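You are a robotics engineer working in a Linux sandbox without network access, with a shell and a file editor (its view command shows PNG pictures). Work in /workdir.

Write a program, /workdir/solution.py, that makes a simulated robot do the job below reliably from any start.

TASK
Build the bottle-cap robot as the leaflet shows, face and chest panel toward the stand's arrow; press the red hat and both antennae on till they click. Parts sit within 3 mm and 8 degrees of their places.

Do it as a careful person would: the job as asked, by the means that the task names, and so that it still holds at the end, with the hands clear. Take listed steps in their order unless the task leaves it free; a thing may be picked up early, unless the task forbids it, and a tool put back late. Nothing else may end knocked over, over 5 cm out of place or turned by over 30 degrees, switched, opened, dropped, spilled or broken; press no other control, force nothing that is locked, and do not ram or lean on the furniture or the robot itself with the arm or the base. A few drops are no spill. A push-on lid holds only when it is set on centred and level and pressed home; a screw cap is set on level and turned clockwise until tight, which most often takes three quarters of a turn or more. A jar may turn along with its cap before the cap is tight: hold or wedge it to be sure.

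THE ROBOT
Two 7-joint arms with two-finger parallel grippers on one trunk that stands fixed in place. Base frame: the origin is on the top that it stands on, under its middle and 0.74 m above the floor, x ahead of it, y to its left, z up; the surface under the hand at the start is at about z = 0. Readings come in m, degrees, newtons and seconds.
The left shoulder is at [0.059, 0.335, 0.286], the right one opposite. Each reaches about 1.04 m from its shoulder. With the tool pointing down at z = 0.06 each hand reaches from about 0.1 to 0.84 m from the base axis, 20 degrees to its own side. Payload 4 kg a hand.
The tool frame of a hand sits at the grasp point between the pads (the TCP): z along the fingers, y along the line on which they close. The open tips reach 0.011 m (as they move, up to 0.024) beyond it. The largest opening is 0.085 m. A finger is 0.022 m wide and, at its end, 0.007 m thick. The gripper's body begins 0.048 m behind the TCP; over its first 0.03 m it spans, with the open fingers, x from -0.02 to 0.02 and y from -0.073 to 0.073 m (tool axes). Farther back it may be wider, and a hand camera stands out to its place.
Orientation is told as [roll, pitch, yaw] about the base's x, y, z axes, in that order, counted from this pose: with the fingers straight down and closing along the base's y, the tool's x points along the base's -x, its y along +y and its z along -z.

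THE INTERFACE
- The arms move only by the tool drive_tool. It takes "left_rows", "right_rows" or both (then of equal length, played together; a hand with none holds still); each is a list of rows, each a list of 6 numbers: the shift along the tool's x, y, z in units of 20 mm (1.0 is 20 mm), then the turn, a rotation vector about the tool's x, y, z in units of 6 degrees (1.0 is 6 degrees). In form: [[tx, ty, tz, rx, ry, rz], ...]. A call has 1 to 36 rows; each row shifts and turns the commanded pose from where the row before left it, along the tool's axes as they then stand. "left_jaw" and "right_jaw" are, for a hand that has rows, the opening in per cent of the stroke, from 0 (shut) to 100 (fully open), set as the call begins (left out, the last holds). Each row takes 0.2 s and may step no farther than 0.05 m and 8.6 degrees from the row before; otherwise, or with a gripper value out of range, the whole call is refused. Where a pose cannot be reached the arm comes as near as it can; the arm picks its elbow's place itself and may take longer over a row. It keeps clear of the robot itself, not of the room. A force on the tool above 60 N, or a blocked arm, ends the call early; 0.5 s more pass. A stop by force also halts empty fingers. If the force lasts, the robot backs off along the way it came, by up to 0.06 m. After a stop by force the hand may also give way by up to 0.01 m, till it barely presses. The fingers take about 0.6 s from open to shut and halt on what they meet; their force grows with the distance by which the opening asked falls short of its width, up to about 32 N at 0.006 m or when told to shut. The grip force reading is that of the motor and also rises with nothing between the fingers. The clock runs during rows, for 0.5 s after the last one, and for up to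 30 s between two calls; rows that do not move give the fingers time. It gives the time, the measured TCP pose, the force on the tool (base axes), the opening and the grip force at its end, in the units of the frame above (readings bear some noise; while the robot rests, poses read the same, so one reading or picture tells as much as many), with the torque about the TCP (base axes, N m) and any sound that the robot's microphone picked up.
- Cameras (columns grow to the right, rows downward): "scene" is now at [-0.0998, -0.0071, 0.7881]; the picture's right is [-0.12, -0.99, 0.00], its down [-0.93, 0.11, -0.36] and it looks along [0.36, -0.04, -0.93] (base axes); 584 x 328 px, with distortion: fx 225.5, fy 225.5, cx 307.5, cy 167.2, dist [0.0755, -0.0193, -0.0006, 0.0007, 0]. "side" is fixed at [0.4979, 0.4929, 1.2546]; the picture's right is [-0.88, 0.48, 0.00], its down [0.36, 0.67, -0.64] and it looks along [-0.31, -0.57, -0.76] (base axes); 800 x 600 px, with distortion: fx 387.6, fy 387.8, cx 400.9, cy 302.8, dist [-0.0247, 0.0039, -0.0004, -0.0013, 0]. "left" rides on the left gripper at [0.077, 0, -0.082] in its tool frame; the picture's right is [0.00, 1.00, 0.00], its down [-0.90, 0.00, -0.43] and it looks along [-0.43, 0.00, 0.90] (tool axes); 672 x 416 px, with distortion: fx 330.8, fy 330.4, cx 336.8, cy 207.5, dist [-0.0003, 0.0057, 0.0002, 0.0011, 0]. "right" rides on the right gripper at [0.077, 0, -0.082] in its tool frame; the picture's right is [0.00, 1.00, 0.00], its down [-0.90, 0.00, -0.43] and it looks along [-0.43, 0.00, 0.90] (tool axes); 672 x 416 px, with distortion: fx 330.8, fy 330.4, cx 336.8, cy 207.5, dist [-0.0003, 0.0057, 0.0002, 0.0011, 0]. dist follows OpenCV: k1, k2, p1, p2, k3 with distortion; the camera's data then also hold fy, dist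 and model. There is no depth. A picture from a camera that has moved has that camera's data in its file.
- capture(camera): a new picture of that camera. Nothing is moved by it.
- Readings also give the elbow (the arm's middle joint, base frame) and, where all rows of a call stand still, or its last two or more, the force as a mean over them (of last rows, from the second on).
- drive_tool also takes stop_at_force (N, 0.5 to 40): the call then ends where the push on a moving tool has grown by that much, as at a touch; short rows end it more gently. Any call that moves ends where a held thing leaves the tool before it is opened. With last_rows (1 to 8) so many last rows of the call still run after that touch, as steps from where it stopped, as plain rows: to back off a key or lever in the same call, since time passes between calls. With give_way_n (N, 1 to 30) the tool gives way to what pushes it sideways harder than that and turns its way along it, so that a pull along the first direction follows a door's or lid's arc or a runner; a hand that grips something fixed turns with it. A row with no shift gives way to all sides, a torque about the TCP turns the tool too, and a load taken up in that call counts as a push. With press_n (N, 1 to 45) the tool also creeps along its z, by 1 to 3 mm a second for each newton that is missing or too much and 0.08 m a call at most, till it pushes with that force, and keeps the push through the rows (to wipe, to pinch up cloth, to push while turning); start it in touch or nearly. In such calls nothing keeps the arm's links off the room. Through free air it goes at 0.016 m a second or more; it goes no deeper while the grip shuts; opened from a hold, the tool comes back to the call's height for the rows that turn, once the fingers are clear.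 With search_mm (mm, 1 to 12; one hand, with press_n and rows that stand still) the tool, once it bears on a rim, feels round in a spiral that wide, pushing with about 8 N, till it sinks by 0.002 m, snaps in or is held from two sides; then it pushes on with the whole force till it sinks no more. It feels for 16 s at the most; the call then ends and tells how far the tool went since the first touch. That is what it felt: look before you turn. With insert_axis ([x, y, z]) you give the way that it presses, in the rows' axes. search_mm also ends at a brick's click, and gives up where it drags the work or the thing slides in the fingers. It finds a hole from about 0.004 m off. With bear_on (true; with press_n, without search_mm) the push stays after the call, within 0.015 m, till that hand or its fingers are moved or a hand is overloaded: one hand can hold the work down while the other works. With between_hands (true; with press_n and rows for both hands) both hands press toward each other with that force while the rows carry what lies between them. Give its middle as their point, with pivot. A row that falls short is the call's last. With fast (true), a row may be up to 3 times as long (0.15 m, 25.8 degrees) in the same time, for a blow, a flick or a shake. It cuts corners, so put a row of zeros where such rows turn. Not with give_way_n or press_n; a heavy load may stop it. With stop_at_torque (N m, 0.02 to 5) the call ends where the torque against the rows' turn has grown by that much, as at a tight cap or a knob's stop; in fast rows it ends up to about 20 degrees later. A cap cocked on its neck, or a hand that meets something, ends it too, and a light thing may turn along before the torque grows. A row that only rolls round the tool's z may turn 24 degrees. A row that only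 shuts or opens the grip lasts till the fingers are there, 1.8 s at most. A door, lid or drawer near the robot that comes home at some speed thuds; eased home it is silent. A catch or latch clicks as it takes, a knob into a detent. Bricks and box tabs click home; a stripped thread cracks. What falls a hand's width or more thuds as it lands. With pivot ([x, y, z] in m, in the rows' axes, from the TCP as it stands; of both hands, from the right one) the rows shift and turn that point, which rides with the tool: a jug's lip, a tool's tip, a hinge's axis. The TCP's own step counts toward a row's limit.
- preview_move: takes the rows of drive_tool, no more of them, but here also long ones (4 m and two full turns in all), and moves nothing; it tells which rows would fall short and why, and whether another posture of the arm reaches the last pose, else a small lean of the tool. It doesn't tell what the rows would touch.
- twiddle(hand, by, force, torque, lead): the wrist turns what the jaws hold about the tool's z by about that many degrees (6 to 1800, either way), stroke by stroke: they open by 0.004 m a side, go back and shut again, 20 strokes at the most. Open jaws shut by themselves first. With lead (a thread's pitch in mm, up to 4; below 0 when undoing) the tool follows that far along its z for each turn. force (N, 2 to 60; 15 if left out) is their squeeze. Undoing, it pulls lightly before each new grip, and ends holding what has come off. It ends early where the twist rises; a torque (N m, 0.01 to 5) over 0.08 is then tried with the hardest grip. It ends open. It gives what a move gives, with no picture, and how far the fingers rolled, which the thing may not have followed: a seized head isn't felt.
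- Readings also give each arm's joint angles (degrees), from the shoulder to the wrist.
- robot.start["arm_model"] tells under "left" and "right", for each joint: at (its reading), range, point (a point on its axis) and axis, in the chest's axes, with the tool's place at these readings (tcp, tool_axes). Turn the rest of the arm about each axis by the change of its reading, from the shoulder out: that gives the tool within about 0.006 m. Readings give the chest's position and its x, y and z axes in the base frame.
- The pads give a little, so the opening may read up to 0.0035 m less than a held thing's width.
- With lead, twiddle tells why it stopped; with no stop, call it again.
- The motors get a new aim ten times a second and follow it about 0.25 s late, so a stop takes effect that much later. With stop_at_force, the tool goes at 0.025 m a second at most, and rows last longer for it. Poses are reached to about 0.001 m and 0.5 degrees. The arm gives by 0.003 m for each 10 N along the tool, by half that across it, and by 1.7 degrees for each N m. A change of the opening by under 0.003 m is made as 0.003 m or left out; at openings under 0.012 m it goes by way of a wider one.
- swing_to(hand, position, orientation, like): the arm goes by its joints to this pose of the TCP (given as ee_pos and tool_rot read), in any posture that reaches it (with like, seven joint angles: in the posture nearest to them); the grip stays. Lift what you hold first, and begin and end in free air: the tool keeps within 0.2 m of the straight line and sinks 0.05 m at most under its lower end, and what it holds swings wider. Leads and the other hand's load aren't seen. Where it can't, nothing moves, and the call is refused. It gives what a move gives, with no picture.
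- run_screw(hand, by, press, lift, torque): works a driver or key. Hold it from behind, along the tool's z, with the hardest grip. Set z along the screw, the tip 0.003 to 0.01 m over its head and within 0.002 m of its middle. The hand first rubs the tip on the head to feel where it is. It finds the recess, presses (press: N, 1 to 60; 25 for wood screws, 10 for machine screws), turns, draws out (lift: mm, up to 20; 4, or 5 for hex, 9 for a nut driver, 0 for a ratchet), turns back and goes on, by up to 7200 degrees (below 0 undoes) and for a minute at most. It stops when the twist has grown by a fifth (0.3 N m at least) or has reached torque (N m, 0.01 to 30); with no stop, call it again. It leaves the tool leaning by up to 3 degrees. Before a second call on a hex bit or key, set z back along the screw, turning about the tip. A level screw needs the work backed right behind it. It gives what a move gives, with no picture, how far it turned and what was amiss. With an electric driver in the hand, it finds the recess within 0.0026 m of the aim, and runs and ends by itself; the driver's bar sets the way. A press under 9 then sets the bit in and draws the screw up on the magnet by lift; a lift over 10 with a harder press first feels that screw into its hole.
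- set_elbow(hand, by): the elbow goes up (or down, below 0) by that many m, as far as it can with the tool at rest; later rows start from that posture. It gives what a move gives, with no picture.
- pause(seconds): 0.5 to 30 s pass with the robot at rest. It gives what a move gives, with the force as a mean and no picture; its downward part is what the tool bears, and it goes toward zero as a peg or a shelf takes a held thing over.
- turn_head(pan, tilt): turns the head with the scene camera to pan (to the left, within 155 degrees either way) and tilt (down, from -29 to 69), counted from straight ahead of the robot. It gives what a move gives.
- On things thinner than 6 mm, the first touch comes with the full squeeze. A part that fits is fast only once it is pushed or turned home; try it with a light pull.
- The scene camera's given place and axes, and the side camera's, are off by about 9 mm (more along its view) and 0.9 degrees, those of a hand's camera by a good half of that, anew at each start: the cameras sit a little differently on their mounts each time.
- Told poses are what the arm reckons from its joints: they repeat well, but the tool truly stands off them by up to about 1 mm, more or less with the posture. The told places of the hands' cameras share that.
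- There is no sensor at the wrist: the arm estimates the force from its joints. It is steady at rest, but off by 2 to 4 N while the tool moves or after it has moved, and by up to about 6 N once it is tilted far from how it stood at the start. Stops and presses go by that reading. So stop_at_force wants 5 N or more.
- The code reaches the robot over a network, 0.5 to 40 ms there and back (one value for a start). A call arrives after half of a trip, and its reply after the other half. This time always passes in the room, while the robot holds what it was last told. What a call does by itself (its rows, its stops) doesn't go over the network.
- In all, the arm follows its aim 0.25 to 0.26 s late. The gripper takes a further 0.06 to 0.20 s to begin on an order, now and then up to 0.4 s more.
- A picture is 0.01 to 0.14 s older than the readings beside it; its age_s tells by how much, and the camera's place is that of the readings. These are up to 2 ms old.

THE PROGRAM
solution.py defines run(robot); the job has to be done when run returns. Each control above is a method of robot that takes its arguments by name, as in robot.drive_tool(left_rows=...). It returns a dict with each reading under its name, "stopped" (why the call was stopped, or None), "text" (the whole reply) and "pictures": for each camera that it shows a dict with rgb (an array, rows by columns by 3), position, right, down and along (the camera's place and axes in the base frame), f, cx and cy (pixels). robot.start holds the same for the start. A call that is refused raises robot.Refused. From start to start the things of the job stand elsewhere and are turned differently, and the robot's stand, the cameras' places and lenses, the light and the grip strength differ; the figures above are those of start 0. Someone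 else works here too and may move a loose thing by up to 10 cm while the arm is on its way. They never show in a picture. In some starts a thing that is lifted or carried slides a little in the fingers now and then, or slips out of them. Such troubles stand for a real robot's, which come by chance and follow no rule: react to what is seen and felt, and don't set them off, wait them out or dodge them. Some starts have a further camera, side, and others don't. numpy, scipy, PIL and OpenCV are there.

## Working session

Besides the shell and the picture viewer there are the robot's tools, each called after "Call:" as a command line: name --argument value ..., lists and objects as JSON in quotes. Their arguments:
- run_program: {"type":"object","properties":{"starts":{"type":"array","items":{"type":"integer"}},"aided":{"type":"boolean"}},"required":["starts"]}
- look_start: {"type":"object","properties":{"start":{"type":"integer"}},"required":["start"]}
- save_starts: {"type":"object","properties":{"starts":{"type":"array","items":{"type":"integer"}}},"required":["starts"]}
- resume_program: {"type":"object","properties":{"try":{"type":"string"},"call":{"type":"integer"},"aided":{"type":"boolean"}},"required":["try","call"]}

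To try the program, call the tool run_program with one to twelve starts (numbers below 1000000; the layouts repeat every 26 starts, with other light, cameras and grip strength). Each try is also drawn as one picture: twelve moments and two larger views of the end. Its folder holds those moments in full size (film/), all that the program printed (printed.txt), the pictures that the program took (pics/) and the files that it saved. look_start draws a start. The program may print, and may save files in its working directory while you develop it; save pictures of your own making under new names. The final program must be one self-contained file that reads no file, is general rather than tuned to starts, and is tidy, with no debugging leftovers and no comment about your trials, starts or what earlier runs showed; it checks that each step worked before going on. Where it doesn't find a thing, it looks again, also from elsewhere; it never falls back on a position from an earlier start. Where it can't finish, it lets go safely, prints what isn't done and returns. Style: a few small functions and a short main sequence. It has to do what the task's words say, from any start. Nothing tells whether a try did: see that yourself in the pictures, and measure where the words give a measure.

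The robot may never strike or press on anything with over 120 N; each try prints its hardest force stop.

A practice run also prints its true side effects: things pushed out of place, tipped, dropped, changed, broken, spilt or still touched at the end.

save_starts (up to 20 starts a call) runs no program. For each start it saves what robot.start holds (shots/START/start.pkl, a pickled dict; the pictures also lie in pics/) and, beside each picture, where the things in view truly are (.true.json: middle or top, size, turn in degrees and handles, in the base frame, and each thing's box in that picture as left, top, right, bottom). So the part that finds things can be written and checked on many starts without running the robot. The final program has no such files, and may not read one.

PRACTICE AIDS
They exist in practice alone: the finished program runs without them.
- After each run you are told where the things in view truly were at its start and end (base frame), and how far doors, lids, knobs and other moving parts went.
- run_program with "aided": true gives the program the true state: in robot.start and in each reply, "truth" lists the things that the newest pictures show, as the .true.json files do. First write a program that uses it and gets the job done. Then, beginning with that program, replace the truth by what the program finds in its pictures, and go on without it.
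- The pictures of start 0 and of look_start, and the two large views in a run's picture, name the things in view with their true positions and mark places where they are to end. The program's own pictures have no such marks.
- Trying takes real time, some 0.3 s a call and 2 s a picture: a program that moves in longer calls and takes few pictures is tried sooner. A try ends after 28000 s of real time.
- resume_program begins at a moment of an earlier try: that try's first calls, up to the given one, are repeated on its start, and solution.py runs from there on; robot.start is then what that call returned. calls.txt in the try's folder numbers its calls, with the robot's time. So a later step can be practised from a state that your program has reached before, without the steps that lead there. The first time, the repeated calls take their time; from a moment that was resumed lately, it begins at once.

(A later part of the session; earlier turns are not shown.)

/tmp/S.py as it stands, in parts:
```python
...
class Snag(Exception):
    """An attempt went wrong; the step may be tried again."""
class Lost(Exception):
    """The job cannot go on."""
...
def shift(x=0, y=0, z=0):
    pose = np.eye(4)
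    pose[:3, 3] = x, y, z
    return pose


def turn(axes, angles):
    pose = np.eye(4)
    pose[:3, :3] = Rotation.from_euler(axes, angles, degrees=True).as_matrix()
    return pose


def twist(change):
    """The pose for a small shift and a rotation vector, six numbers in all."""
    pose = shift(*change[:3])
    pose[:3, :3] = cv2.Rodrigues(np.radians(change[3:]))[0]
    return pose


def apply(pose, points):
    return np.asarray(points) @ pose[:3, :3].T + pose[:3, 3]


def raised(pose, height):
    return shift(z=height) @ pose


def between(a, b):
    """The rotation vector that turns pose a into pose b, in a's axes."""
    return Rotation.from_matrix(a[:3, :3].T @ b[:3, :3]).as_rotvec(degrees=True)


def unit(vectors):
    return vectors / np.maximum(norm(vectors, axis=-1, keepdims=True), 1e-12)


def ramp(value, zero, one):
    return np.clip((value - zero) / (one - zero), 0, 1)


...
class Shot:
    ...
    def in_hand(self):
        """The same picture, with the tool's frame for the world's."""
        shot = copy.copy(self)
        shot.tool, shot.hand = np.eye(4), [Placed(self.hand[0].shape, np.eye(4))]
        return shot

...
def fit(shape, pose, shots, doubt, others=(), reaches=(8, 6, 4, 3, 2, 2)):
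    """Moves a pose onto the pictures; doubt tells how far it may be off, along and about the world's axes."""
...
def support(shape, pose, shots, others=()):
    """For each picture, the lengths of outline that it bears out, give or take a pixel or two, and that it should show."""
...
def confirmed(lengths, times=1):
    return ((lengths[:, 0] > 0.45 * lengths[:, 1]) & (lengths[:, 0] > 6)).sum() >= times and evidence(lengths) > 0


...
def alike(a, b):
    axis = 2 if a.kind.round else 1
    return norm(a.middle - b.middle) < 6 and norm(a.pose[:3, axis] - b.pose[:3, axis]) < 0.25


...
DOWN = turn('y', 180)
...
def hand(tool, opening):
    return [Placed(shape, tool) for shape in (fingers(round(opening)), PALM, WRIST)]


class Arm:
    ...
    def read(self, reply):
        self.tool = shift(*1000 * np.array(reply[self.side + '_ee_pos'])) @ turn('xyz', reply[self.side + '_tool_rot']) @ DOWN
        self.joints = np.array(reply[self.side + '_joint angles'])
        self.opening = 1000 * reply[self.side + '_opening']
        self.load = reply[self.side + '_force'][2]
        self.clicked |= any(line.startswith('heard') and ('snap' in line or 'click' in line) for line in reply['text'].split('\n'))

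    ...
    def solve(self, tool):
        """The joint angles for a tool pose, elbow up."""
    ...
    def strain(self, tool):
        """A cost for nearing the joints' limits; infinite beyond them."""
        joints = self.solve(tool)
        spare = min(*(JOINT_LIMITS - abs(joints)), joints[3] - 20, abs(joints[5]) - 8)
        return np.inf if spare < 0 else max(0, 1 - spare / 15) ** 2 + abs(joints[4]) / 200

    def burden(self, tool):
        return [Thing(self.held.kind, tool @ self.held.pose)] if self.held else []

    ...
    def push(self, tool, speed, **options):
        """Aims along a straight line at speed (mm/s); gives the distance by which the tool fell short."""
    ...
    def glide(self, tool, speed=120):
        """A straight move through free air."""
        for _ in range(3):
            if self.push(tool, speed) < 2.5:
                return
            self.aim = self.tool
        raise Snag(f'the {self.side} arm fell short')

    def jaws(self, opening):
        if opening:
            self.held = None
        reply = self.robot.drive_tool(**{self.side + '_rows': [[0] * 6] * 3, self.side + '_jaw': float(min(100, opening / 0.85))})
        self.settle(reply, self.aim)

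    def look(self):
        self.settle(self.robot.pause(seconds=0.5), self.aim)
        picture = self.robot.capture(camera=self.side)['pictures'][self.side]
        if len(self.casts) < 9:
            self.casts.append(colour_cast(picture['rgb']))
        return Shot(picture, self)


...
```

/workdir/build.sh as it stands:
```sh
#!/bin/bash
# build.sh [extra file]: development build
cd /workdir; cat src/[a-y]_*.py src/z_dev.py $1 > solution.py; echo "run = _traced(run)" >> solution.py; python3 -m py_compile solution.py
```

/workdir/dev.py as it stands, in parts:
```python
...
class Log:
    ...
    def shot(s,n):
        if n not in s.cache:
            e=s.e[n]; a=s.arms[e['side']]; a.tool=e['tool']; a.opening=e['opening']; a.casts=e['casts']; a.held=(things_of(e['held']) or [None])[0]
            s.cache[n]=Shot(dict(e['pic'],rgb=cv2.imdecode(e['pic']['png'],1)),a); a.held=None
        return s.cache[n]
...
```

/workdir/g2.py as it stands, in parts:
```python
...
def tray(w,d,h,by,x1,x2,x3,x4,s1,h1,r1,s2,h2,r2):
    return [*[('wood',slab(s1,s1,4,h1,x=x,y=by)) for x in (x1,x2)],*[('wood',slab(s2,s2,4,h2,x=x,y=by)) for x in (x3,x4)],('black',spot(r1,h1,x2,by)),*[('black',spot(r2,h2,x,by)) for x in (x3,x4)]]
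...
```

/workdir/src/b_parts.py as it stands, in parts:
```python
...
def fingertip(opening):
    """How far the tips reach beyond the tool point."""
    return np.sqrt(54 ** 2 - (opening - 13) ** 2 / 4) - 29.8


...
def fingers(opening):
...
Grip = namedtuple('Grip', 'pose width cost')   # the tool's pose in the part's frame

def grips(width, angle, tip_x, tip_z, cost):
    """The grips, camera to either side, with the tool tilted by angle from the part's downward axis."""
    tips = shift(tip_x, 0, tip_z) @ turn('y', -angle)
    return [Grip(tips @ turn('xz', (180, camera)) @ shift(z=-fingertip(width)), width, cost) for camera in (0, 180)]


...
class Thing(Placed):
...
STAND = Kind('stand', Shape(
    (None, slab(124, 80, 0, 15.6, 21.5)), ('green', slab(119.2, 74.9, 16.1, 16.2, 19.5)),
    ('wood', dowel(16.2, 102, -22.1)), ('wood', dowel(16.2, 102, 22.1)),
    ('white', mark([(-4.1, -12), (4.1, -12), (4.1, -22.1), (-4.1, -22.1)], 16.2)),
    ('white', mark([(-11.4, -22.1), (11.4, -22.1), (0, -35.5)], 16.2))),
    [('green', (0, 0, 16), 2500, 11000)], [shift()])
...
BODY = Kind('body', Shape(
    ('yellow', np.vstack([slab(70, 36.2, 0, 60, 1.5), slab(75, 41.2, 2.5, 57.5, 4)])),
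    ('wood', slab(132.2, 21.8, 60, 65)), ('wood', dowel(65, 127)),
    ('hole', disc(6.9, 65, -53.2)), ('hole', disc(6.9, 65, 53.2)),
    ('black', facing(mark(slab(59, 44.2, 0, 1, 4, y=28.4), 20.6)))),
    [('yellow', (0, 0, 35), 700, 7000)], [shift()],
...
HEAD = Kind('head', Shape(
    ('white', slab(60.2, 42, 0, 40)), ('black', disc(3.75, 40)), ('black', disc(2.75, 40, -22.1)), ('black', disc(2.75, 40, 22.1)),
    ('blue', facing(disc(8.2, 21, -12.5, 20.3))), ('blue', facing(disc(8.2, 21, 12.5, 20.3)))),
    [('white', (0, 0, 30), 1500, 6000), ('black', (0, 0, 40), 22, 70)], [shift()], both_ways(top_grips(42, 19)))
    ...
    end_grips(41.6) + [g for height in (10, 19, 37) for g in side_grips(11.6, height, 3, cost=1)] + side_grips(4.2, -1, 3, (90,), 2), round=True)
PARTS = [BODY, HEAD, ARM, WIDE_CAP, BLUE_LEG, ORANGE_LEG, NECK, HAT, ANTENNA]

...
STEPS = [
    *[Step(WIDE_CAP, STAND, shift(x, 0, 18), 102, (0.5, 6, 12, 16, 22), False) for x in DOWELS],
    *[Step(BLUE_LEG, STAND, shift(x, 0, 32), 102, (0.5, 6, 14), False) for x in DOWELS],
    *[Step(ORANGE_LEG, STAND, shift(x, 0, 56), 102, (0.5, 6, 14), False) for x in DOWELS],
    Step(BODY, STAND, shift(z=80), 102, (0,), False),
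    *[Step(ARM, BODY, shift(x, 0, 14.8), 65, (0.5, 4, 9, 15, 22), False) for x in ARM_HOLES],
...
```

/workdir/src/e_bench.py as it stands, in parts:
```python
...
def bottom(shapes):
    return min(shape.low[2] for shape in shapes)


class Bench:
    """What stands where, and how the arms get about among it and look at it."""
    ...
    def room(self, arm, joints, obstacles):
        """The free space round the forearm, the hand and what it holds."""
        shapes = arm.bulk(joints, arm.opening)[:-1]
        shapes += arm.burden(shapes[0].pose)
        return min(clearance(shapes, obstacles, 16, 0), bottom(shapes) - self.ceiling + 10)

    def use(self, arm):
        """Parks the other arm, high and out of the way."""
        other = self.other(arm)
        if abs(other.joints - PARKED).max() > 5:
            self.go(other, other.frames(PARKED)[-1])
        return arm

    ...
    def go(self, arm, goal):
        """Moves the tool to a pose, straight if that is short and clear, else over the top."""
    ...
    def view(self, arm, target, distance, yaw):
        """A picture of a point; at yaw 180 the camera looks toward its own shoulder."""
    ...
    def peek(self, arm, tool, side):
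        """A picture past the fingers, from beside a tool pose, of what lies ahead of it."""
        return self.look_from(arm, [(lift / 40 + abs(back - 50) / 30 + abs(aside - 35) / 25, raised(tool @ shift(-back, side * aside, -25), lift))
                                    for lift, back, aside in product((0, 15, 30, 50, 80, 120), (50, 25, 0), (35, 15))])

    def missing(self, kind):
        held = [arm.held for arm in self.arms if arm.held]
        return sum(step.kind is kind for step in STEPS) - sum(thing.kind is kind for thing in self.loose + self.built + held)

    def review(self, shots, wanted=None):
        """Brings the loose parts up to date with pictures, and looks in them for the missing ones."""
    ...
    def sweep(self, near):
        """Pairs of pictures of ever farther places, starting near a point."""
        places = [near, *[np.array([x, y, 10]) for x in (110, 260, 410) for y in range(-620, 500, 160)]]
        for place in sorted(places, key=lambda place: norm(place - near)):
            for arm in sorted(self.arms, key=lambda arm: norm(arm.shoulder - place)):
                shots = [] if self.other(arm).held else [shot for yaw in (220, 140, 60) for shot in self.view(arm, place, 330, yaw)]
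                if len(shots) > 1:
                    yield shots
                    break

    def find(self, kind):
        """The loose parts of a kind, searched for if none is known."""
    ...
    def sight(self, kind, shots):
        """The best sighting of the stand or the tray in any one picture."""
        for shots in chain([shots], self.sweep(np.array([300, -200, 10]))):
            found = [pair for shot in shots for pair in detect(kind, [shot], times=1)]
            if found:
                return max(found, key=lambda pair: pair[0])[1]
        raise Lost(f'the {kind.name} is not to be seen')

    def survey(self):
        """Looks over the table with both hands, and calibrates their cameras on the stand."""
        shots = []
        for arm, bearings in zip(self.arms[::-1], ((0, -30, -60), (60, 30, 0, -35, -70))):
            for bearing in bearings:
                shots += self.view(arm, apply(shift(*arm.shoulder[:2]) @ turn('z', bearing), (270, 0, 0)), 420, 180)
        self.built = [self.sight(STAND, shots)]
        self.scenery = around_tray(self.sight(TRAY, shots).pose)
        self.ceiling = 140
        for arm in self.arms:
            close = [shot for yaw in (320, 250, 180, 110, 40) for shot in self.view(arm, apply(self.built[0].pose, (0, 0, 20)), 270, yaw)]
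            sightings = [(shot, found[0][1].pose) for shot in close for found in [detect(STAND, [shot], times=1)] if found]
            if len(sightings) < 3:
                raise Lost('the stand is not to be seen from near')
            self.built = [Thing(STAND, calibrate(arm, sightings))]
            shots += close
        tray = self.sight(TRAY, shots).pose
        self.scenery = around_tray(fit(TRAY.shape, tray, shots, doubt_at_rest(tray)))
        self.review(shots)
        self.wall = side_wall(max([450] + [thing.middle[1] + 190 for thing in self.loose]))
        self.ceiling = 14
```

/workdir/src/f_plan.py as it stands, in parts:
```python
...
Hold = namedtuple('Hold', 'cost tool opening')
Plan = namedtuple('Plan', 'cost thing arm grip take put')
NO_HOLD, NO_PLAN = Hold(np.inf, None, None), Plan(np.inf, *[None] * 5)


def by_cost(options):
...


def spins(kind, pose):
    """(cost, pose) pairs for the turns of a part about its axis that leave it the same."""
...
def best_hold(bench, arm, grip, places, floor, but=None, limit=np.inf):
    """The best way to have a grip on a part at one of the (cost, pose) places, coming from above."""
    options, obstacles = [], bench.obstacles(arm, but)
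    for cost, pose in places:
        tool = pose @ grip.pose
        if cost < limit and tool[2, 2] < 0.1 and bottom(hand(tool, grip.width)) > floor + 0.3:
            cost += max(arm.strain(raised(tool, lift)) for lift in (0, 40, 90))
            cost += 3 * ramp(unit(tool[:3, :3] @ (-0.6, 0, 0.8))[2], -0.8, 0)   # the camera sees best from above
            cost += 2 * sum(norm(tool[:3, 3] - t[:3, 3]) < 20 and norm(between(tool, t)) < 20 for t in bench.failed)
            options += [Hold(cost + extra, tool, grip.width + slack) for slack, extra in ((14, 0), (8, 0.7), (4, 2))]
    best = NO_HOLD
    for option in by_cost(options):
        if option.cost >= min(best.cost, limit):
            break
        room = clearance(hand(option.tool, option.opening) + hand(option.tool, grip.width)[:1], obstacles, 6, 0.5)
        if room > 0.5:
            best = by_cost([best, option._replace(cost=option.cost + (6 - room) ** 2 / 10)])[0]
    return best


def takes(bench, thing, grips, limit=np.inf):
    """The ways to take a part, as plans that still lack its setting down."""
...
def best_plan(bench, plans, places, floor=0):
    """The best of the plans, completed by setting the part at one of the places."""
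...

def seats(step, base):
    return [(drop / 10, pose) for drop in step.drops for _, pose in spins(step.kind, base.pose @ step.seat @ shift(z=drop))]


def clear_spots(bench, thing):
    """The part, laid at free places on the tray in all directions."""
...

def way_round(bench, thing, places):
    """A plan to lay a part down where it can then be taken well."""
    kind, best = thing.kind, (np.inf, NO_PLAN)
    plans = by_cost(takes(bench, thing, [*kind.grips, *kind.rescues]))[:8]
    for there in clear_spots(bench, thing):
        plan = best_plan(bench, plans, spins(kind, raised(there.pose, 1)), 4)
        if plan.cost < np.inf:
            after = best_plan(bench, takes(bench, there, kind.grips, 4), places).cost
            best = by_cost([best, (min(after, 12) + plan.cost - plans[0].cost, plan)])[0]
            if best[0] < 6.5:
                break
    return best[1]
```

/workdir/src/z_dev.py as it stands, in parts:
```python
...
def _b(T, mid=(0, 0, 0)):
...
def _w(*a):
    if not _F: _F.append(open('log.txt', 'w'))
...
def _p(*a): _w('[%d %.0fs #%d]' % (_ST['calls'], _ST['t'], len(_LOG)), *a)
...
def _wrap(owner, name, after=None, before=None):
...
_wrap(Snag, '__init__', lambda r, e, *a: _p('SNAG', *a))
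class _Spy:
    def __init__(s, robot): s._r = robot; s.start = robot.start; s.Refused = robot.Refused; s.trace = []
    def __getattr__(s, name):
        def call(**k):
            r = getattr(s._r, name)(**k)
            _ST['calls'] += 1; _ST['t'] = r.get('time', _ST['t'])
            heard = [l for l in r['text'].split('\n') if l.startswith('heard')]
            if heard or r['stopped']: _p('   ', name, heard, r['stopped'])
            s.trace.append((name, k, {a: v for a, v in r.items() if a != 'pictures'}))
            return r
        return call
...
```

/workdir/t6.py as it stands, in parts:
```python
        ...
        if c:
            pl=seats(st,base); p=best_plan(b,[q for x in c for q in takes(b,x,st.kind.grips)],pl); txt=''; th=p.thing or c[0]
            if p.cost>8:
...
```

```bash
cd /workdir && python3 - <<'E'
import re
def sub(f,a,b):
    s=open(f).read(); assert s.count(a)==1,(f,a,s.count(a)); open(f,'w').write(s.replace(a,b))
sub('src/e_bench.py','''        shots = []
        for arm, bearings''','''        for arm in self.arms:
            arm.push(raised(arm.tool, max(0, self.ceiling + 30 - arm.tool[2, 3])), 120)
        shots = []
        for arm, bearings''')
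sub('src/f_plan.py','''            cost += 3 * ramp(unit(tool[:3, :3] @ (-0.6, 0, 0.8))[2], -0.8, 0)   # the camera sees best from above
''','''            cost += poor_view(tool)
''')
sub('src/b_parts.py','''def grips(width, angle, tip_x, tip_z, cost):
    """The grips, camera to either side, with the tool tilted by angle from the part's downward axis."""
    tips = shift(tip_x, 0, tip_z) @ turn('y', -angle)
    return [Grip(tips @ turn('xz', (180, camera)) @ shift(z=-fingertip(width)), width, cost) for camera in (0, 180)]
''','''def poor_view(tool):
    """A cost for the camera's not looking down on what is in the fingers."""
    return ramp(tool[2, :3] @ (-0.6, 0, 0.8), -0.8, 0)


def grips(width, angle, tip_x, tip_z, cost):
    """The grips, camera to either side, with the tool tilted by angle from the part's downward axis."""
    tools = [shift(tip_x, 0, tip_z) @ turn('xzy', (180, camera, -angle)) @ shift(z=-fingertip(width)) for camera in (0, 180)]
    return [Grip(tool, width, cost + 2 * poor_view(tool)) for tool in tools]
''')
sub('src/f_plan.py','''def way_round(bench, thing, places):
    """A plan to lay a part down where it can then be taken well."""
    kind, best = thing.kind, (np.inf, NO_PLAN)
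    plans = by_cost(takes(bench, thing, [*kind.grips, *kind.rescues]))[:8]
    for there in clear_spots(bench, thing):
        plan = best_plan(bench, plans, spins(kind, raised(there.pose, 1)), 4)
        if plan.cost < np.inf:
            after = best_plan(bench, takes(bench, there, kind.grips, 4), places).cost
            best = by_cost([best, (min(after, 12) + plan.cost - plans[0].cost, plan)])[0]
            if best[0] < 6.5:
                break
    return best[1]
''','''def way_round(bench, thing, places):
    """A plan to lay a part down where it can be taken well; its cost includes setting it on from there."""
    kind, best = thing.kind, NO_PLAN
    plans = by_cost(takes(bench, thing, [*kind.grips, *kind.rescues]))[:8]
    for there in clear_spots(bench, thing):
        plan = best_plan(bench, plans, spins(kind, raised(there.pose, 1)), 4)
        if plan.cost < np.inf:
            after = best_plan(bench, takes(bench, there, kind.grips, 4), places).cost
            best = by_cost([best, plan._replace(cost=min(after, 12) + plan.cost - plans[0].cost + 2)])[0]
            if best.cost < FAIR_COST:
                break
    return best
''')
sub('src/f_plan.py','''NO_HOLD, NO_PLAN = Hold(np.inf, None, None), Plan(np.inf, *[None] * 5)
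''','''NO_HOLD, NO_PLAN = Hold(np.inf, None, None), Plan(np.inf, *[None] * 5)
FAIR_COST = 8
''')
sub('src/e_bench.py','''    def missing(self, kind):''','''    def inspect(self, arm, tool):
        """Pictures from both sides of a tool pose, and then from the pose itself."""
        shots = self.peek(arm, tool, 1) + self.peek(arm, tool, -1)
        self.go(arm, tool)
        return shots + [arm.look()]

    def base(self, step):
        return next(thing for thing in self.built if thing.kind is step.base)

    def seat(self, step):
        return self.base(step).pose @ step.seat

    def move_built(self, first, pose):
        """Gives a built thing a new pose; those set on after it go along."""
        move = pose @ self.built[first].back
        self.built[first:] = [Thing(thing.kind, move @ thing.pose) for thing in self.built[first:]]

    def locate(self, shots):
        """Follows the stand, the body and the head in pictures; gives the kinds that were seen."""
        seen = []
        for index, kind in enumerate(thing.kind for thing in self.built):
            if kind in PLAY:
                others = self.things(self.built[index])
                pose = fit(kind.shape, self.built[index].pose, shots, np.array(PLAY[kind]), others, (12, 8, 5, 3, 2, 2))
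                if confirmed(support(kind.shape, pose, shots, others)):
                    self.move_built(index, pose)
                    seen.append(kind)
        return seen

    def missing(self, kind):''')
sub('src/b_parts.py','''PARTS = [BODY,''','''PLAY = {STAND: (5, 5, 1, 0.01, 0.01, 5), BODY: (2, 2, 0.5, 0.2, 0.2, 2), HEAD: (2, 2, 0.5, 0.2, 0.2, 10)}
PARTS = [BODY,''')
E
cat > src/g_job.py <<'E'
# ---------------------------------------------------------------- the work

TAPS = [[(0, 0)], *[[(radius * np.cos(a), radius * np.sin(a)) for a in np.arange(6) * np.pi / 3 + radius] for radius in (1.3, 2.5)]]
SLIDES = [np.array([x, 0, z, 0, roll, 0]) for x, z, roll in product((0, -5, 5), (0, -5, 5), (0, -15, 15))]
GRIP_PLAY = np.array([1, 2, 1, 1, 3, 1])


def grip_of(arm):
    return Grip(arm.held.back, arm.width, 0)


def rise(bench, arm):
    """Goes straight up till the hand and what it holds are free."""
    obstacles = bench.obstacles(arm)
    for lift in range(0, 200, 10):
        tool = raised(arm.tool, lift)
        if arm.strain(raised(tool, 10)) == np.inf or bench.room(arm, arm.solve(tool), obstacles) > 12:
            break
    if lift:
        arm.glide(tool, 60)


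def take(bench, plan):
    """Picks a part up, after a close look at it."""
    arm, kind, grip = bench.use(plan.arm), plan.thing.kind, plan.grip
    arm.jaws(plan.take.opening)
    height = plan.thing.high[2] + 12 - bottom(hand(plan.take.tool, grip.width))
    shots = bench.inspect(arm, raised(plan.take.tool, height))
    bench.review(shots, kind)
    thing = next((thing for thing in bench.loose if thing.kind is kind and alike(thing, plan.thing)), None)
    if not thing:
        raise Snag(f'the {kind.name} is not where it was')
    places = [(cost + norm(between(pose @ grip.pose, arm.tool)) / 15, pose) for cost, pose in spins(kind, thing.pose)]
    hold = best_hold(bench, arm, grip, places, thing.low[2], thing)
    if hold.cost == np.inf:
        raise Snag(f'there is no room to take the {kind.name} that way')
    if hold.opening != plan.take.opening:
        arm.jaws(hold.opening)
    bench.go(arm, raised(hold.tool, height))
    bench.failed.append(hold.tool)
    if arm.push(hold.tool, 25, stop_at_force=8) > 3:
        raise Snag(f'the fingers met something on the way to the {kind.name}')
    arm.jaws(0)
    if abs(arm.opening - grip.width) > 3:
        arm.jaws(hold.opening)
        raise Snag(f'the fingers did not close on the {kind.name}')
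    bench.failed.pop()
    bench.loose.remove(thing)
    arm.held, arm.width = Thing(kind, inv(grip.pose)), arm.opening
    rise(bench, arm)


def lay_down(bench, arm, put=None):
    """Puts the held part down on the tray."""
    kind = arm.held.kind
    holds = (best_hold(bench, arm, grip_of(arm), spins(kind, raised(there.pose, 1)), 4) for there in clear_spots(bench, arm.held))
    put = put or next((hold for hold in holds if hold.cost < np.inf), None)
    if not put:
        raise Lost(f'there is no room to put the {kind.name} down')
    bench.go(arm, raised(put.tool, 30))
    arm.push(put.tool, 25, stop_at_force=6)
    bench.loose += arm.burden(arm.tool)
    arm.jaws(put.opening)
    rise(bench, arm)


def fetch(bench, step):
    """Gets a part into a hand, in a grip that can set it on; gives the arm."""
    for _ in range(4):
        things, places = bench.find(step.kind), seats(step, bench.seat(step))
        plan = best_plan(bench, [plan for thing in things for plan in takes(bench, thing, step.kind.grips)], places)
        detour = by_cost(way_round(bench, thing, places) for thing in things)[0] if plan.cost > FAIR_COST else NO_PLAN
        if plan.cost < detour.cost:
            take(bench, plan)
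            return plan.arm
        if detour.cost == np.inf:
            raise Lost(f'the {step.kind.name} lies where the fingers cannot get at it')
        take(bench, detour)
        lay_down(bench, detour.arm, detour.put)
    raise Lost(f'the {step.kind.name} does not come to lie well')


def measure_held(arm, shots):
    """Finds how the part lies in the fingers; it may have slid."""
    shots, kind, best = [shot.in_hand() for shot in shots], arm.held.kind, (-np.inf, None)
    pads = shift(z=fingertip(arm.width) - 6)
    for slide in SLIDES:
        pose = fit(kind.shape, pads @ twist(slide) @ inv(pads) @ arm.held.pose, shots, GRIP_PLAY, (), (12, 8, 5, 3, 2, 2))
        borne, due = support(kind.shape, pose, shots).sum(0)
        best = max(best, (borne / (due + 10), pose), key=lambda pair: pair[0])
        if best[0] > 0.6:
            break
    if best[0] < 0.35:
        raise Snag(f'the {kind.name} is not to be made out in the fingers')
    arm.held = Thing(kind, best[1])


def over_seat(bench, arm, step):
    """The tool pose that would have the held part in its seat, spun no more than need be."""
    seat = bench.seat(step)
    if step.kind.round:
        now = inv(seat) @ arm.tool @ arm.held.pose
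        seat = seat @ turn('z', np.degrees(np.arctan2(now[1, 0] - now[0, 1], now[0, 0] + now[1, 1])))
    return seat @ arm.held.back


def thread(bench, arm, step, above):
    """Gets the held part started on its dowel or in its hole; gives the tool pose that would seat it."""
    entry = step.entry - step.seat[2, 3]
    for taps in TAPS:
        shots = bench.inspect(arm, above)
        if step.base not in bench.locate(shots):
            bench.relocate()
            raise Snag(f'the {step.base.name} is not where it was')
        measure_held(arm, shots)
        home = over_seat(bench, arm, step)
        bench.go(arm, raised(home, entry + 10))
        for x, y in taps:
            arm.glide(shift(x, y, entry + 3) @ home, 25)
            if arm.push(shift(x, y, entry - 6) @ home, 12, stop_at_force=14) < 3.5:
                return shift(x, y) @ home
            arm.glide(shift(x, y, entry + 3) @ home, 25)
        above = raised(home, entry + 14)
    raise Snag(f'the {step.kind.name} does not go on')


def press(arm, give):
    """Bears down, over the same spot, till there is a click or the arm has given by so much."""
    spot = arm.tool
    while not arm.clicked and arm.tool[2, 3] - arm.aim[2, 3] < give and spot[2, 3] - arm.tool[2, 3] < 14:
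        arm.push(shift(*spot[:2, 3] - arm.tool[:2, 3], -2) @ arm.aim, 10)
    arm.push(raised(spot, arm.tool[2, 3] - spot[2, 3]), 20)


def press_top(bench, step):
    """Presses a part home with the tips of the shut fingers."""
    top = step.kind.shape.high[2] + 8
    grip = grips(0, 0, 0, top, 0)[0]
    holds = [(best_hold(bench, arm, grip, spins(step.kind, bench.seat(step)), 0), arm) for arm in bench.arms]
    hold, arm = min(holds, key=lambda pair: pair[0].cost)
    bench.use(arm).jaws(0)
    bench.go(arm, raised(hold.tool, 10))
    arm.clicked = False
    arm.push(raised(hold.tool, -10), 12, stop_at_force=6)
    press(arm, 27)
    arm.glide(raised(hold.tool, 20), 60)
    return arm.clicked


def set_on(bench, arm, step):
    """Sets the held part in its place and lets go; tells whether it clicked."""
    hold = best_hold(bench, arm, grip_of(arm), seats(step, bench.seat(step)), 0)
    if hold.cost == np.inf:
        lay_down(bench, arm)
        raise Snag(f'the {step.kind.name} cannot be set on as it is held')
    drop = (inv(bench.seat(step)) @ hold.tool @ arm.held.pose)[2, 3]
    height = step.entry - step.seat[2, 3] + 14
    arm.clicked = False
    home = thread(bench, arm, step, raised(hold.tool, height - drop))
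    if step.clicks:
        press(arm, 14)
    else:
        arm.push(raised(home, drop), 25, stop_at_force=10)
    arm.jaws(hold.opening)
    arm.glide(raised(home, height), 60)
    return arm.clicked


def in_place(bench, step, shots, thing=None):
    """Whether pictures show a part in its seat."""
    shape, seat, others = step.kind.shape, bench.seat(step), bench.things(thing)
    pose = fit(shape, seat, shots, np.array([2, 2, 3, 1, 1, 5]), others)
    off, lean = norm(apply(pose, shape.middle) - apply(seat, shape.middle)), norm(between(seat, pose)[:2])
    return confirmed(support(shape, pose, shots, others)) and off < 3 and lean < 8


def check(bench, arm, step):
    """Looks whether the part has come to sit; if need be, from more sides."""
    shots = [arm.look()] + bench.peek(arm, arm.tool, 1)
    for yaw in (180, 90, 270):
        bench.locate(shots)
        if in_place(bench, step, shots):
            return
        shots = shots[-1:] + bench.view(arm, bench.seat(step)[:3, 3], 200, yaw)
    bench.last_seen[step.kind] = bench.built[0].middle
    raise Snag(f'the {step.kind.name} is not in its place')


def do(bench, step):
    """One step of the leaflet, tried again where it goes wrong."""
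    for _ in range(8):
        try:
            arm = next((arm for arm in bench.arms if arm.held), None) or fetch(bench, step)
            clicked = set_on(bench, arm, step)
            if step.clicks and not clicked and not press_top(bench, step):
                raise Lost(f'the {step.kind.name} does not click')
            check(bench, arm, step)
            bench.built.append(Thing(step.kind, bench.seat(step)))
            return
        except Snag as snag:
            reason = snag
            for arm in bench.arms:
                rise(bench, arm)
    raise Lost(reason)


def withdraw(bench):
    for arm in bench.arms:
        rise(bench, arm)
        if arm.held:
            lay_down(bench, arm)
    for arm in bench.arms:
        bench.use(arm)


def run(robot):
    bench = Bench(robot)
    try:
        bench.survey()
        for step in STEPS:
            do(bench, step)
    except (Snag, Lost) as reason:
        print(f'Stopped: {reason}. Not set on:', ', '.join(step.kind.name for step in STEPS[max(0, len(bench.built) - 1):]))
    withdraw(bench)
E
python3 - <<'E'
def sub(f,a,b):
    s=open(f).read(); assert s.count(a)==1,(f,a,s.count(a)); open(f,'w').write(s.replace(a,b))
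sub('/workdir/src/f_plan.py','''def seats(step, base):
    return [(drop / 10, pose) for drop in step.drops for _, pose in spins(step.kind, base.pose @ step.seat @ shift(z=drop))]''','''def seats(step, seat):
    return [(drop / 10, pose) for drop in step.drops for _, pose in spins(step.kind, raised(seat, drop))]''')
sub('/workdir/src/e_bench.py','''    def survey(self):''','''    def relocate(self):
        """Finds the stand again, with all that is on it."""
        self.move_built(0, self.sight(STAND, []).pose)

    def survey(self):''')
sub('/workdir/t6.py','seats(st,base)','seats(st,b.seat(st))')
sub('/workdir/src/z_dev.py','''class _Spy:''','''def _sup(shape, pose, shots, others=()):
    l = support(shape, pose, shots, others); return ' '.join('%.2f/%.0f' % (a / (b + 1e-9), b) for a, b in l)
def _located(r, b, shots):
    _p('locate', [s.n for s in shots], [k.name for k in r])
    for t in b.built:
        if t.kind in PLAY: _w('      ', t.kind.name, _b(t.pose), _sup(t.shape, t.pose, shots, b.things(t)))
_wrap(Bench, 'locate', _located)
def _rel(a, b): return '%s %s' % ((inv(a) @ b)[:3, 3].round(1), between(a, b).round(1))
def _held(r, arm, shots):
    m = arm.held.shape.middle; d = arm.held.pose @ inv(_ST['held'])
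    _p('held moved', (apply(arm.held.pose, m) - apply(_ST['held'], m)).round(1), between(np.eye(4), d).round(1), _sup(arm.held.shape, arm.held.pose, [s.in_hand() for s in shots]))
_wrap(globals(), 'measure_held', _held, lambda arm, shots: _ST.update(held=arm.held.pose))
_wrap(globals(), 'take', lambda r, b, plan: _p('taken, opening %.1f' % plan.arm.opening),
      lambda b, plan: _p('TAKE', plan.thing.kind.name, plan.arm.side, 'cost %.1f' % plan.cost, _b(plan.thing.pose, plan.thing.shape.middle), 'tilt %.0f/%.0f' % tuple(np.degrees(np.arccos(-t.tool[2, 2])) for t in (plan.take, plan.put)), 'w %.1f open %.1f' % (plan.grip.width, plan.take.opening)))
_wrap(globals(), 'lay_down', None, lambda b, arm, put=None: _p('LAY DOWN'))
_wrap(globals(), 'do', None, lambda b, step: _p('==== STEP', len(b.built), step.kind.name))
_wrap(globals(), 'press', lambda r, arm, give: _p('pressed', arm.clicked, arm.tool[:3, 3]))
_wrap(Arm, 'push', lambda r, arm, tool, speed, **k: (k or speed == 10) and _p('  push short %.1f' % r, (arm.tool[:3, 3] - tool[:3, 3]).round(1), 'z %.1f load %.1f open %.1f' % (arm.tool[2, 3], arm.load, arm.opening)))
def _inplace(r, b, step, shots, thing=None):
    shape, seat, others = step.kind.shape, b.seat(step), b.things(thing)
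    pose = fit(shape, seat, shots, np.array([2, 2, 3, 1, 1, 5]), others)
    _p('in place', r, [s.n for s in shots], _rel(seat, pose), _sup(shape, pose, shots, others))
_wrap(globals(), 'in_place', _inplace)
class _Spy:''')
E
./build.sh && python3 t6.py 0 1
```

```text
0 3s wid:l3.2(0,0,d16) wid:l3.4(15,15,d12) blu:r2.0(0,0,d0) blu:r2.4(0,0,d0) ora:r2.2(0,0,d0) ora:r3.4(15,15,d0) bod:r1.7(15,15,d0) arm:l2.4(0,0,d4) arm:r3.7(20,60,d15) nec:l2.4(0,0,d4) hea:r1.6(0,0,d-0) hat:r4.8(25,25,d3) ant:r4.6(45,45,d4) ant:l6.9(45,45,d5)
1 5s wid:l3.1(0,0,d16) wid:l3.2(0,0,d16) blu:l1.5(0,0,d0) blu:l2.0(0,0,d0) ora:l1.7(0,0,d0) ora:l2.2(0,0,d0) bod:r1.8(0,0,d0) arm:r2.7(15,15,d4) arm ROUND [ 287. -532.   14.] 6.6 right w28 g1.3 nec:l1.9(0,0,d4) hea:r1.5(0,0,d0) hat:l4.0(15,15,d3) antenna ROUND [ 179. -397.    6.] 7.9 right w12 g1.0 ant:r8.3(15,75,d5N) ROUND [ 322. -390.   10.] 7.9 right w12 g0.3
```

Call:
run_program --starts '[0,1,4]'

```text
start 0: the program ran to its end; ended at 700 s after 470 calls; force stops 0; side effects: none; picture: runs/010_start0/film.png
truly, at the start (base frame, m): robot stand middle [0.308, 0.037, 0.051], turned 0.0 degrees; wide bottle cap middle [0.322, 0.164, 0.011], turned -92.0 degrees; blue leg piece middle [0.224, 0.162, 0.016], turned -92.0 degrees; orange leg piece middle [0.231, 0.372, 0.016], turned -92.0 degrees; robot arm middle [0.228, -0.184, 0.035], turned -89.0 degrees; wide bottle cap middle [0.325, 0.244, 0.011], turned -92.0 degrees; blue leg piece middle [0.229, 0.302, 0.016], turned -92.0 degrees; orange leg piece middle [0.226, 0.232, 0.016], turned -92.0 degrees; robot arm middle [0.252, -0.336, 0.014], turned 70.0 degrees; robot body middle [0.332, -0.235, 0.067], turned -89.0 degrees; bottle cap middle [0.328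, 0.334, 0.01], turned -92.0 degrees; robot head middle [0.334, -0.382, 0.024], turned -89.0 degrees; antenna middle [0.271, -0.396, 0.01], turned -20.0 degrees; antenna middle [0.066, -0.212, 0.006], turned -179.0 degrees; toothpaste cap middle [0.206, -0.387, 0.013], turned 78.0 degrees; robot leaflet middle [0.571, -0.265, 0.133], turned -89.0 degrees
truly, at the end (base frame, m): robot stand middle [0.304, 0.039, 0.051], turned 1.0 degrees; wide bottle cap middle [0.281, 0.039, 0.025], turned -123.0 degrees; blue leg piece middle [0.281, 0.039, 0.044], turned -28.0 degrees; orange leg piece middle [0.325, 0.039, 0.068], turned 32.0 degrees; robot arm middle [0.252, 0.037, 0.126], turned 158.0 degrees; wide bottle cap middle [0.325, 0.039, 0.025], turned -135.0 degrees; blue leg piece middle [0.325, 0.039, 0.044], turned -16.0 degrees; orange leg piece middle [0.281, 0.04, 0.068], turned -61.0 degrees; robot arm middle [0.3, -0.255, 0.014], turned 10.0 degrees; robot body middle [0.304, 0.039, 0.143], turned 2.0 degrees; bottle cap middle [0.328, 0.334, 0.01], turned -92.0 degrees; robot head middle [0.334, -0.382, 0.024], turned -89.0 degrees; antenna middle [0.271, -0.396, 0.01], turned -20.0 degrees; antenna middle [0.066, -0.212, 0.006], turned -179.0 degrees; toothpaste cap middle [0.206, -0.387, 0.013], turned 78.0 degrees; beige parts tray middle [0.284, -0.298, 0.014], turned -89.0 degrees
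Stopped: the left arm has no free way. Not set on: arm, neck cap, head, hat, antenna, antenna
EXCEPTION

start 1: the program ran to its end; ended at 768 s after 511 calls; force stops 1, the hardest at 63 N; side effects: bot arm is still touched; picture: runs/010_start1/film.png
truly, at the start (base frame, m): robot stand middle [0.336, -0.161, 0.051], turned -168.0 degrees; wide bottle cap middle [0.311, 0.013, 0.011], turned -112.0 degrees; blue leg piece middle [0.218, 0.044, 0.016], turned -112.0 degrees; orange leg piece middle [0.296, 0.24, 0.016], turned -112.0 degrees; robot arm middle [0.279, -0.3, 0.035], turned -90.0 degrees; wide bottle cap middle [0.341, 0.087, 0.011], turned -112.0 degrees; blue leg piece middle [0.27, 0.175, 0.016], turned -112.0 degrees; orange leg piece middle [0.244, 0.109, 0.016], turned -112.0 degrees; robot arm middle [0.287, -0.532, 0.014], turned -63.0 degrees; robot body middle [0.382, -0.353, 0.067], turned -90.0 degrees; bottle cap middle [0.374, 0.171, 0.01], turned -112.0 degrees; robot head middle [0.382, -0.5, 0.024], turned -90.0 degrees; antenna middle [0.322, -0.39, 0.01], turned 96.0 degrees; antenna middle [0.179, -0.397, 0.006], turned -85.0 degrees; toothpaste cap middle [0.165, -0.441, 0.009], turned 99.0 degrees; robot leaflet middle [0.602, -0.404, 0.133], turned -85.0 degrees
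truly, at the end (base frame, m): robot stand middle [0.34, -0.163, 0.051], turned -168.0 degrees; wide bottle cap middle [0.318, -0.168, 0.025], turned -107.0 degrees; blue leg piece middle [0.362, -0.159, 0.044], turned 74.0 degrees; orange leg piece middle [0.318, -0.168, 0.068], turned 25.0 degrees; robot arm middle [0.4, -0.134, 0.022], turned 68.0 degrees; wide bottle cap middle [0.362, -0.159, 0.025], turned -9.0 degrees; blue leg piece middle [0.319, -0.168, 0.044], turned -176.0 degrees; orange leg piece middle [0.361, -0.158, 0.068], turned -64.0 degrees; robot arm middle [0.389, -0.142, 0.204], turned 112.0 degrees; robot body middle [0.339, -0.163, 0.143], turned -169.0 degrees; bottle cap middle [0.387, 0.235, 0.01], turned -110.0 degrees; robot head middle [0.386, -0.499, 0.024], turned -100.0 degrees; antenna middle [0.322, -0.39, 0.01], turned 96.0 degrees; antenna middle [0.179, -0.397, 0.006], turned -85.0 degrees; toothpaste cap middle [0.165, -0.441, 0.009], turned 99.0 degrees; teal painting t-shirt middle [0.563, -0.03, 0.037], its own corners (two of the hem, then the upper outer ends) [[0.483, -0.028, 0.002], [0.557, -0.018, 0.001], [0.612, -0.123, 0.001], [0.509, 0.053, 0.001]], the middle of its top edge [0.647, -0.043, 0.005], 19% lying open
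Stopped: the left arm has no free way. Not set on: arm, arm, neck cap, head, hat, antenna, antenna
EXCEPTION

start 4: the program ran to its end; ended at 632 s after 336 calls; force stops 0; side effects: none; picture: runs/010_start4/film.png
truly, at the start (base frame, m): robot stand middle [0.271, -0.184, 0.051], turned 164.0 degrees; wide bottle cap middle [0.309, -0.014, 0.011], turned -84.0 degrees; blue leg piece middle [0.212, -0.028, 0.016], turned -84.0 degrees; orange leg piece middle [0.191, 0.181, 0.016], turned -84.0 degrees; robot arm middle [0.229, -0.35, 0.035], turned -90.0 degrees; wide bottle cap middle [0.301, 0.066, 0.011], turned -84.0 degrees; blue leg piece middle [0.198, 0.111, 0.016], turned -84.0 degrees; orange leg piece middle [0.205, 0.042, 0.016], turned -84.0 degrees; robot arm middle [0.25, -0.589, 0.014], turned -104.0 degrees; robot body middle [0.332, -0.403, 0.067], turned -90.0 degrees; bottle cap middle [0.292, 0.156, 0.01], turned -84.0 degrees; robot head middle [0.332, -0.55, 0.024], turned -90.0 degrees; antenna middle [0.112, -0.611, 0.006], turned 129.0 degrees; teal painting t-shirt middle [0.513, -0.08, 0.037], its own corners (two of the hem, then the upper outer ends) [[0.433, -0.079, 0.002], [0.507, -0.068, 0.001], [0.562, -0.173, 0.001], [0.459, 0.003, 0.001]], the middle of its top edge [0.597, -0.093, 0.005], 19% lying open; robot leaflet middle [0.558, -0.433, 0.133], turned -96.0 degrees; grey parts tray middle [0.251, 0.081, 0.007], turned -84.0 degrees
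truly, at the end (base frame, m): robot stand middle [0.271, -0.184, 0.051], turned 164.0 degrees; wide bottle cap middle [0.292, -0.19, 0.039], turned 4.0 degrees; blue leg piece middle [0.212, -0.028, 0.016], turned -84.0 degrees; orange leg piece middle [0.191, 0.181, 0.016], turned -84.0 degrees; robot arm middle [0.229, -0.35, 0.035], turned -90.0 degrees; blue leg piece middle [0.198, 0.111, 0.016], turned -84.0 degrees; orange leg piece middle [0.205, 0.042, 0.016], turned -84.0 degrees; robot arm middle [0.25, -0.589, 0.014], turned -104.0 degrees; robot body middle [0.332, -0.403, 0.067], turned -90.0 degrees; bottle cap middle [0.292, 0.156, 0.01], turned -84.0 degrees; robot head middle [0.332, -0.55, 0.024], turned -90.0 degrees; teal painting t-shirt middle [0.513, -0.08, 0.037], its own corners (two of the hem, then the upper outer ends) [[0.433, -0.079, 0.002], [0.507, -0.068, 0.001], [0.562, -0.173, 0.001], [0.459, 0.003, 0.001]], the middle of its top edge [0.597, -0.093, 0.005], 19% lying open
Stopped: the left arm was held up. Not set on: wide cap, wide cap, blue leg piece, blue leg piece, orange leg piece, orange leg piece, body, arm, arm, neck cap, head, hat, antenna, antenna
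EXCEPTION
```

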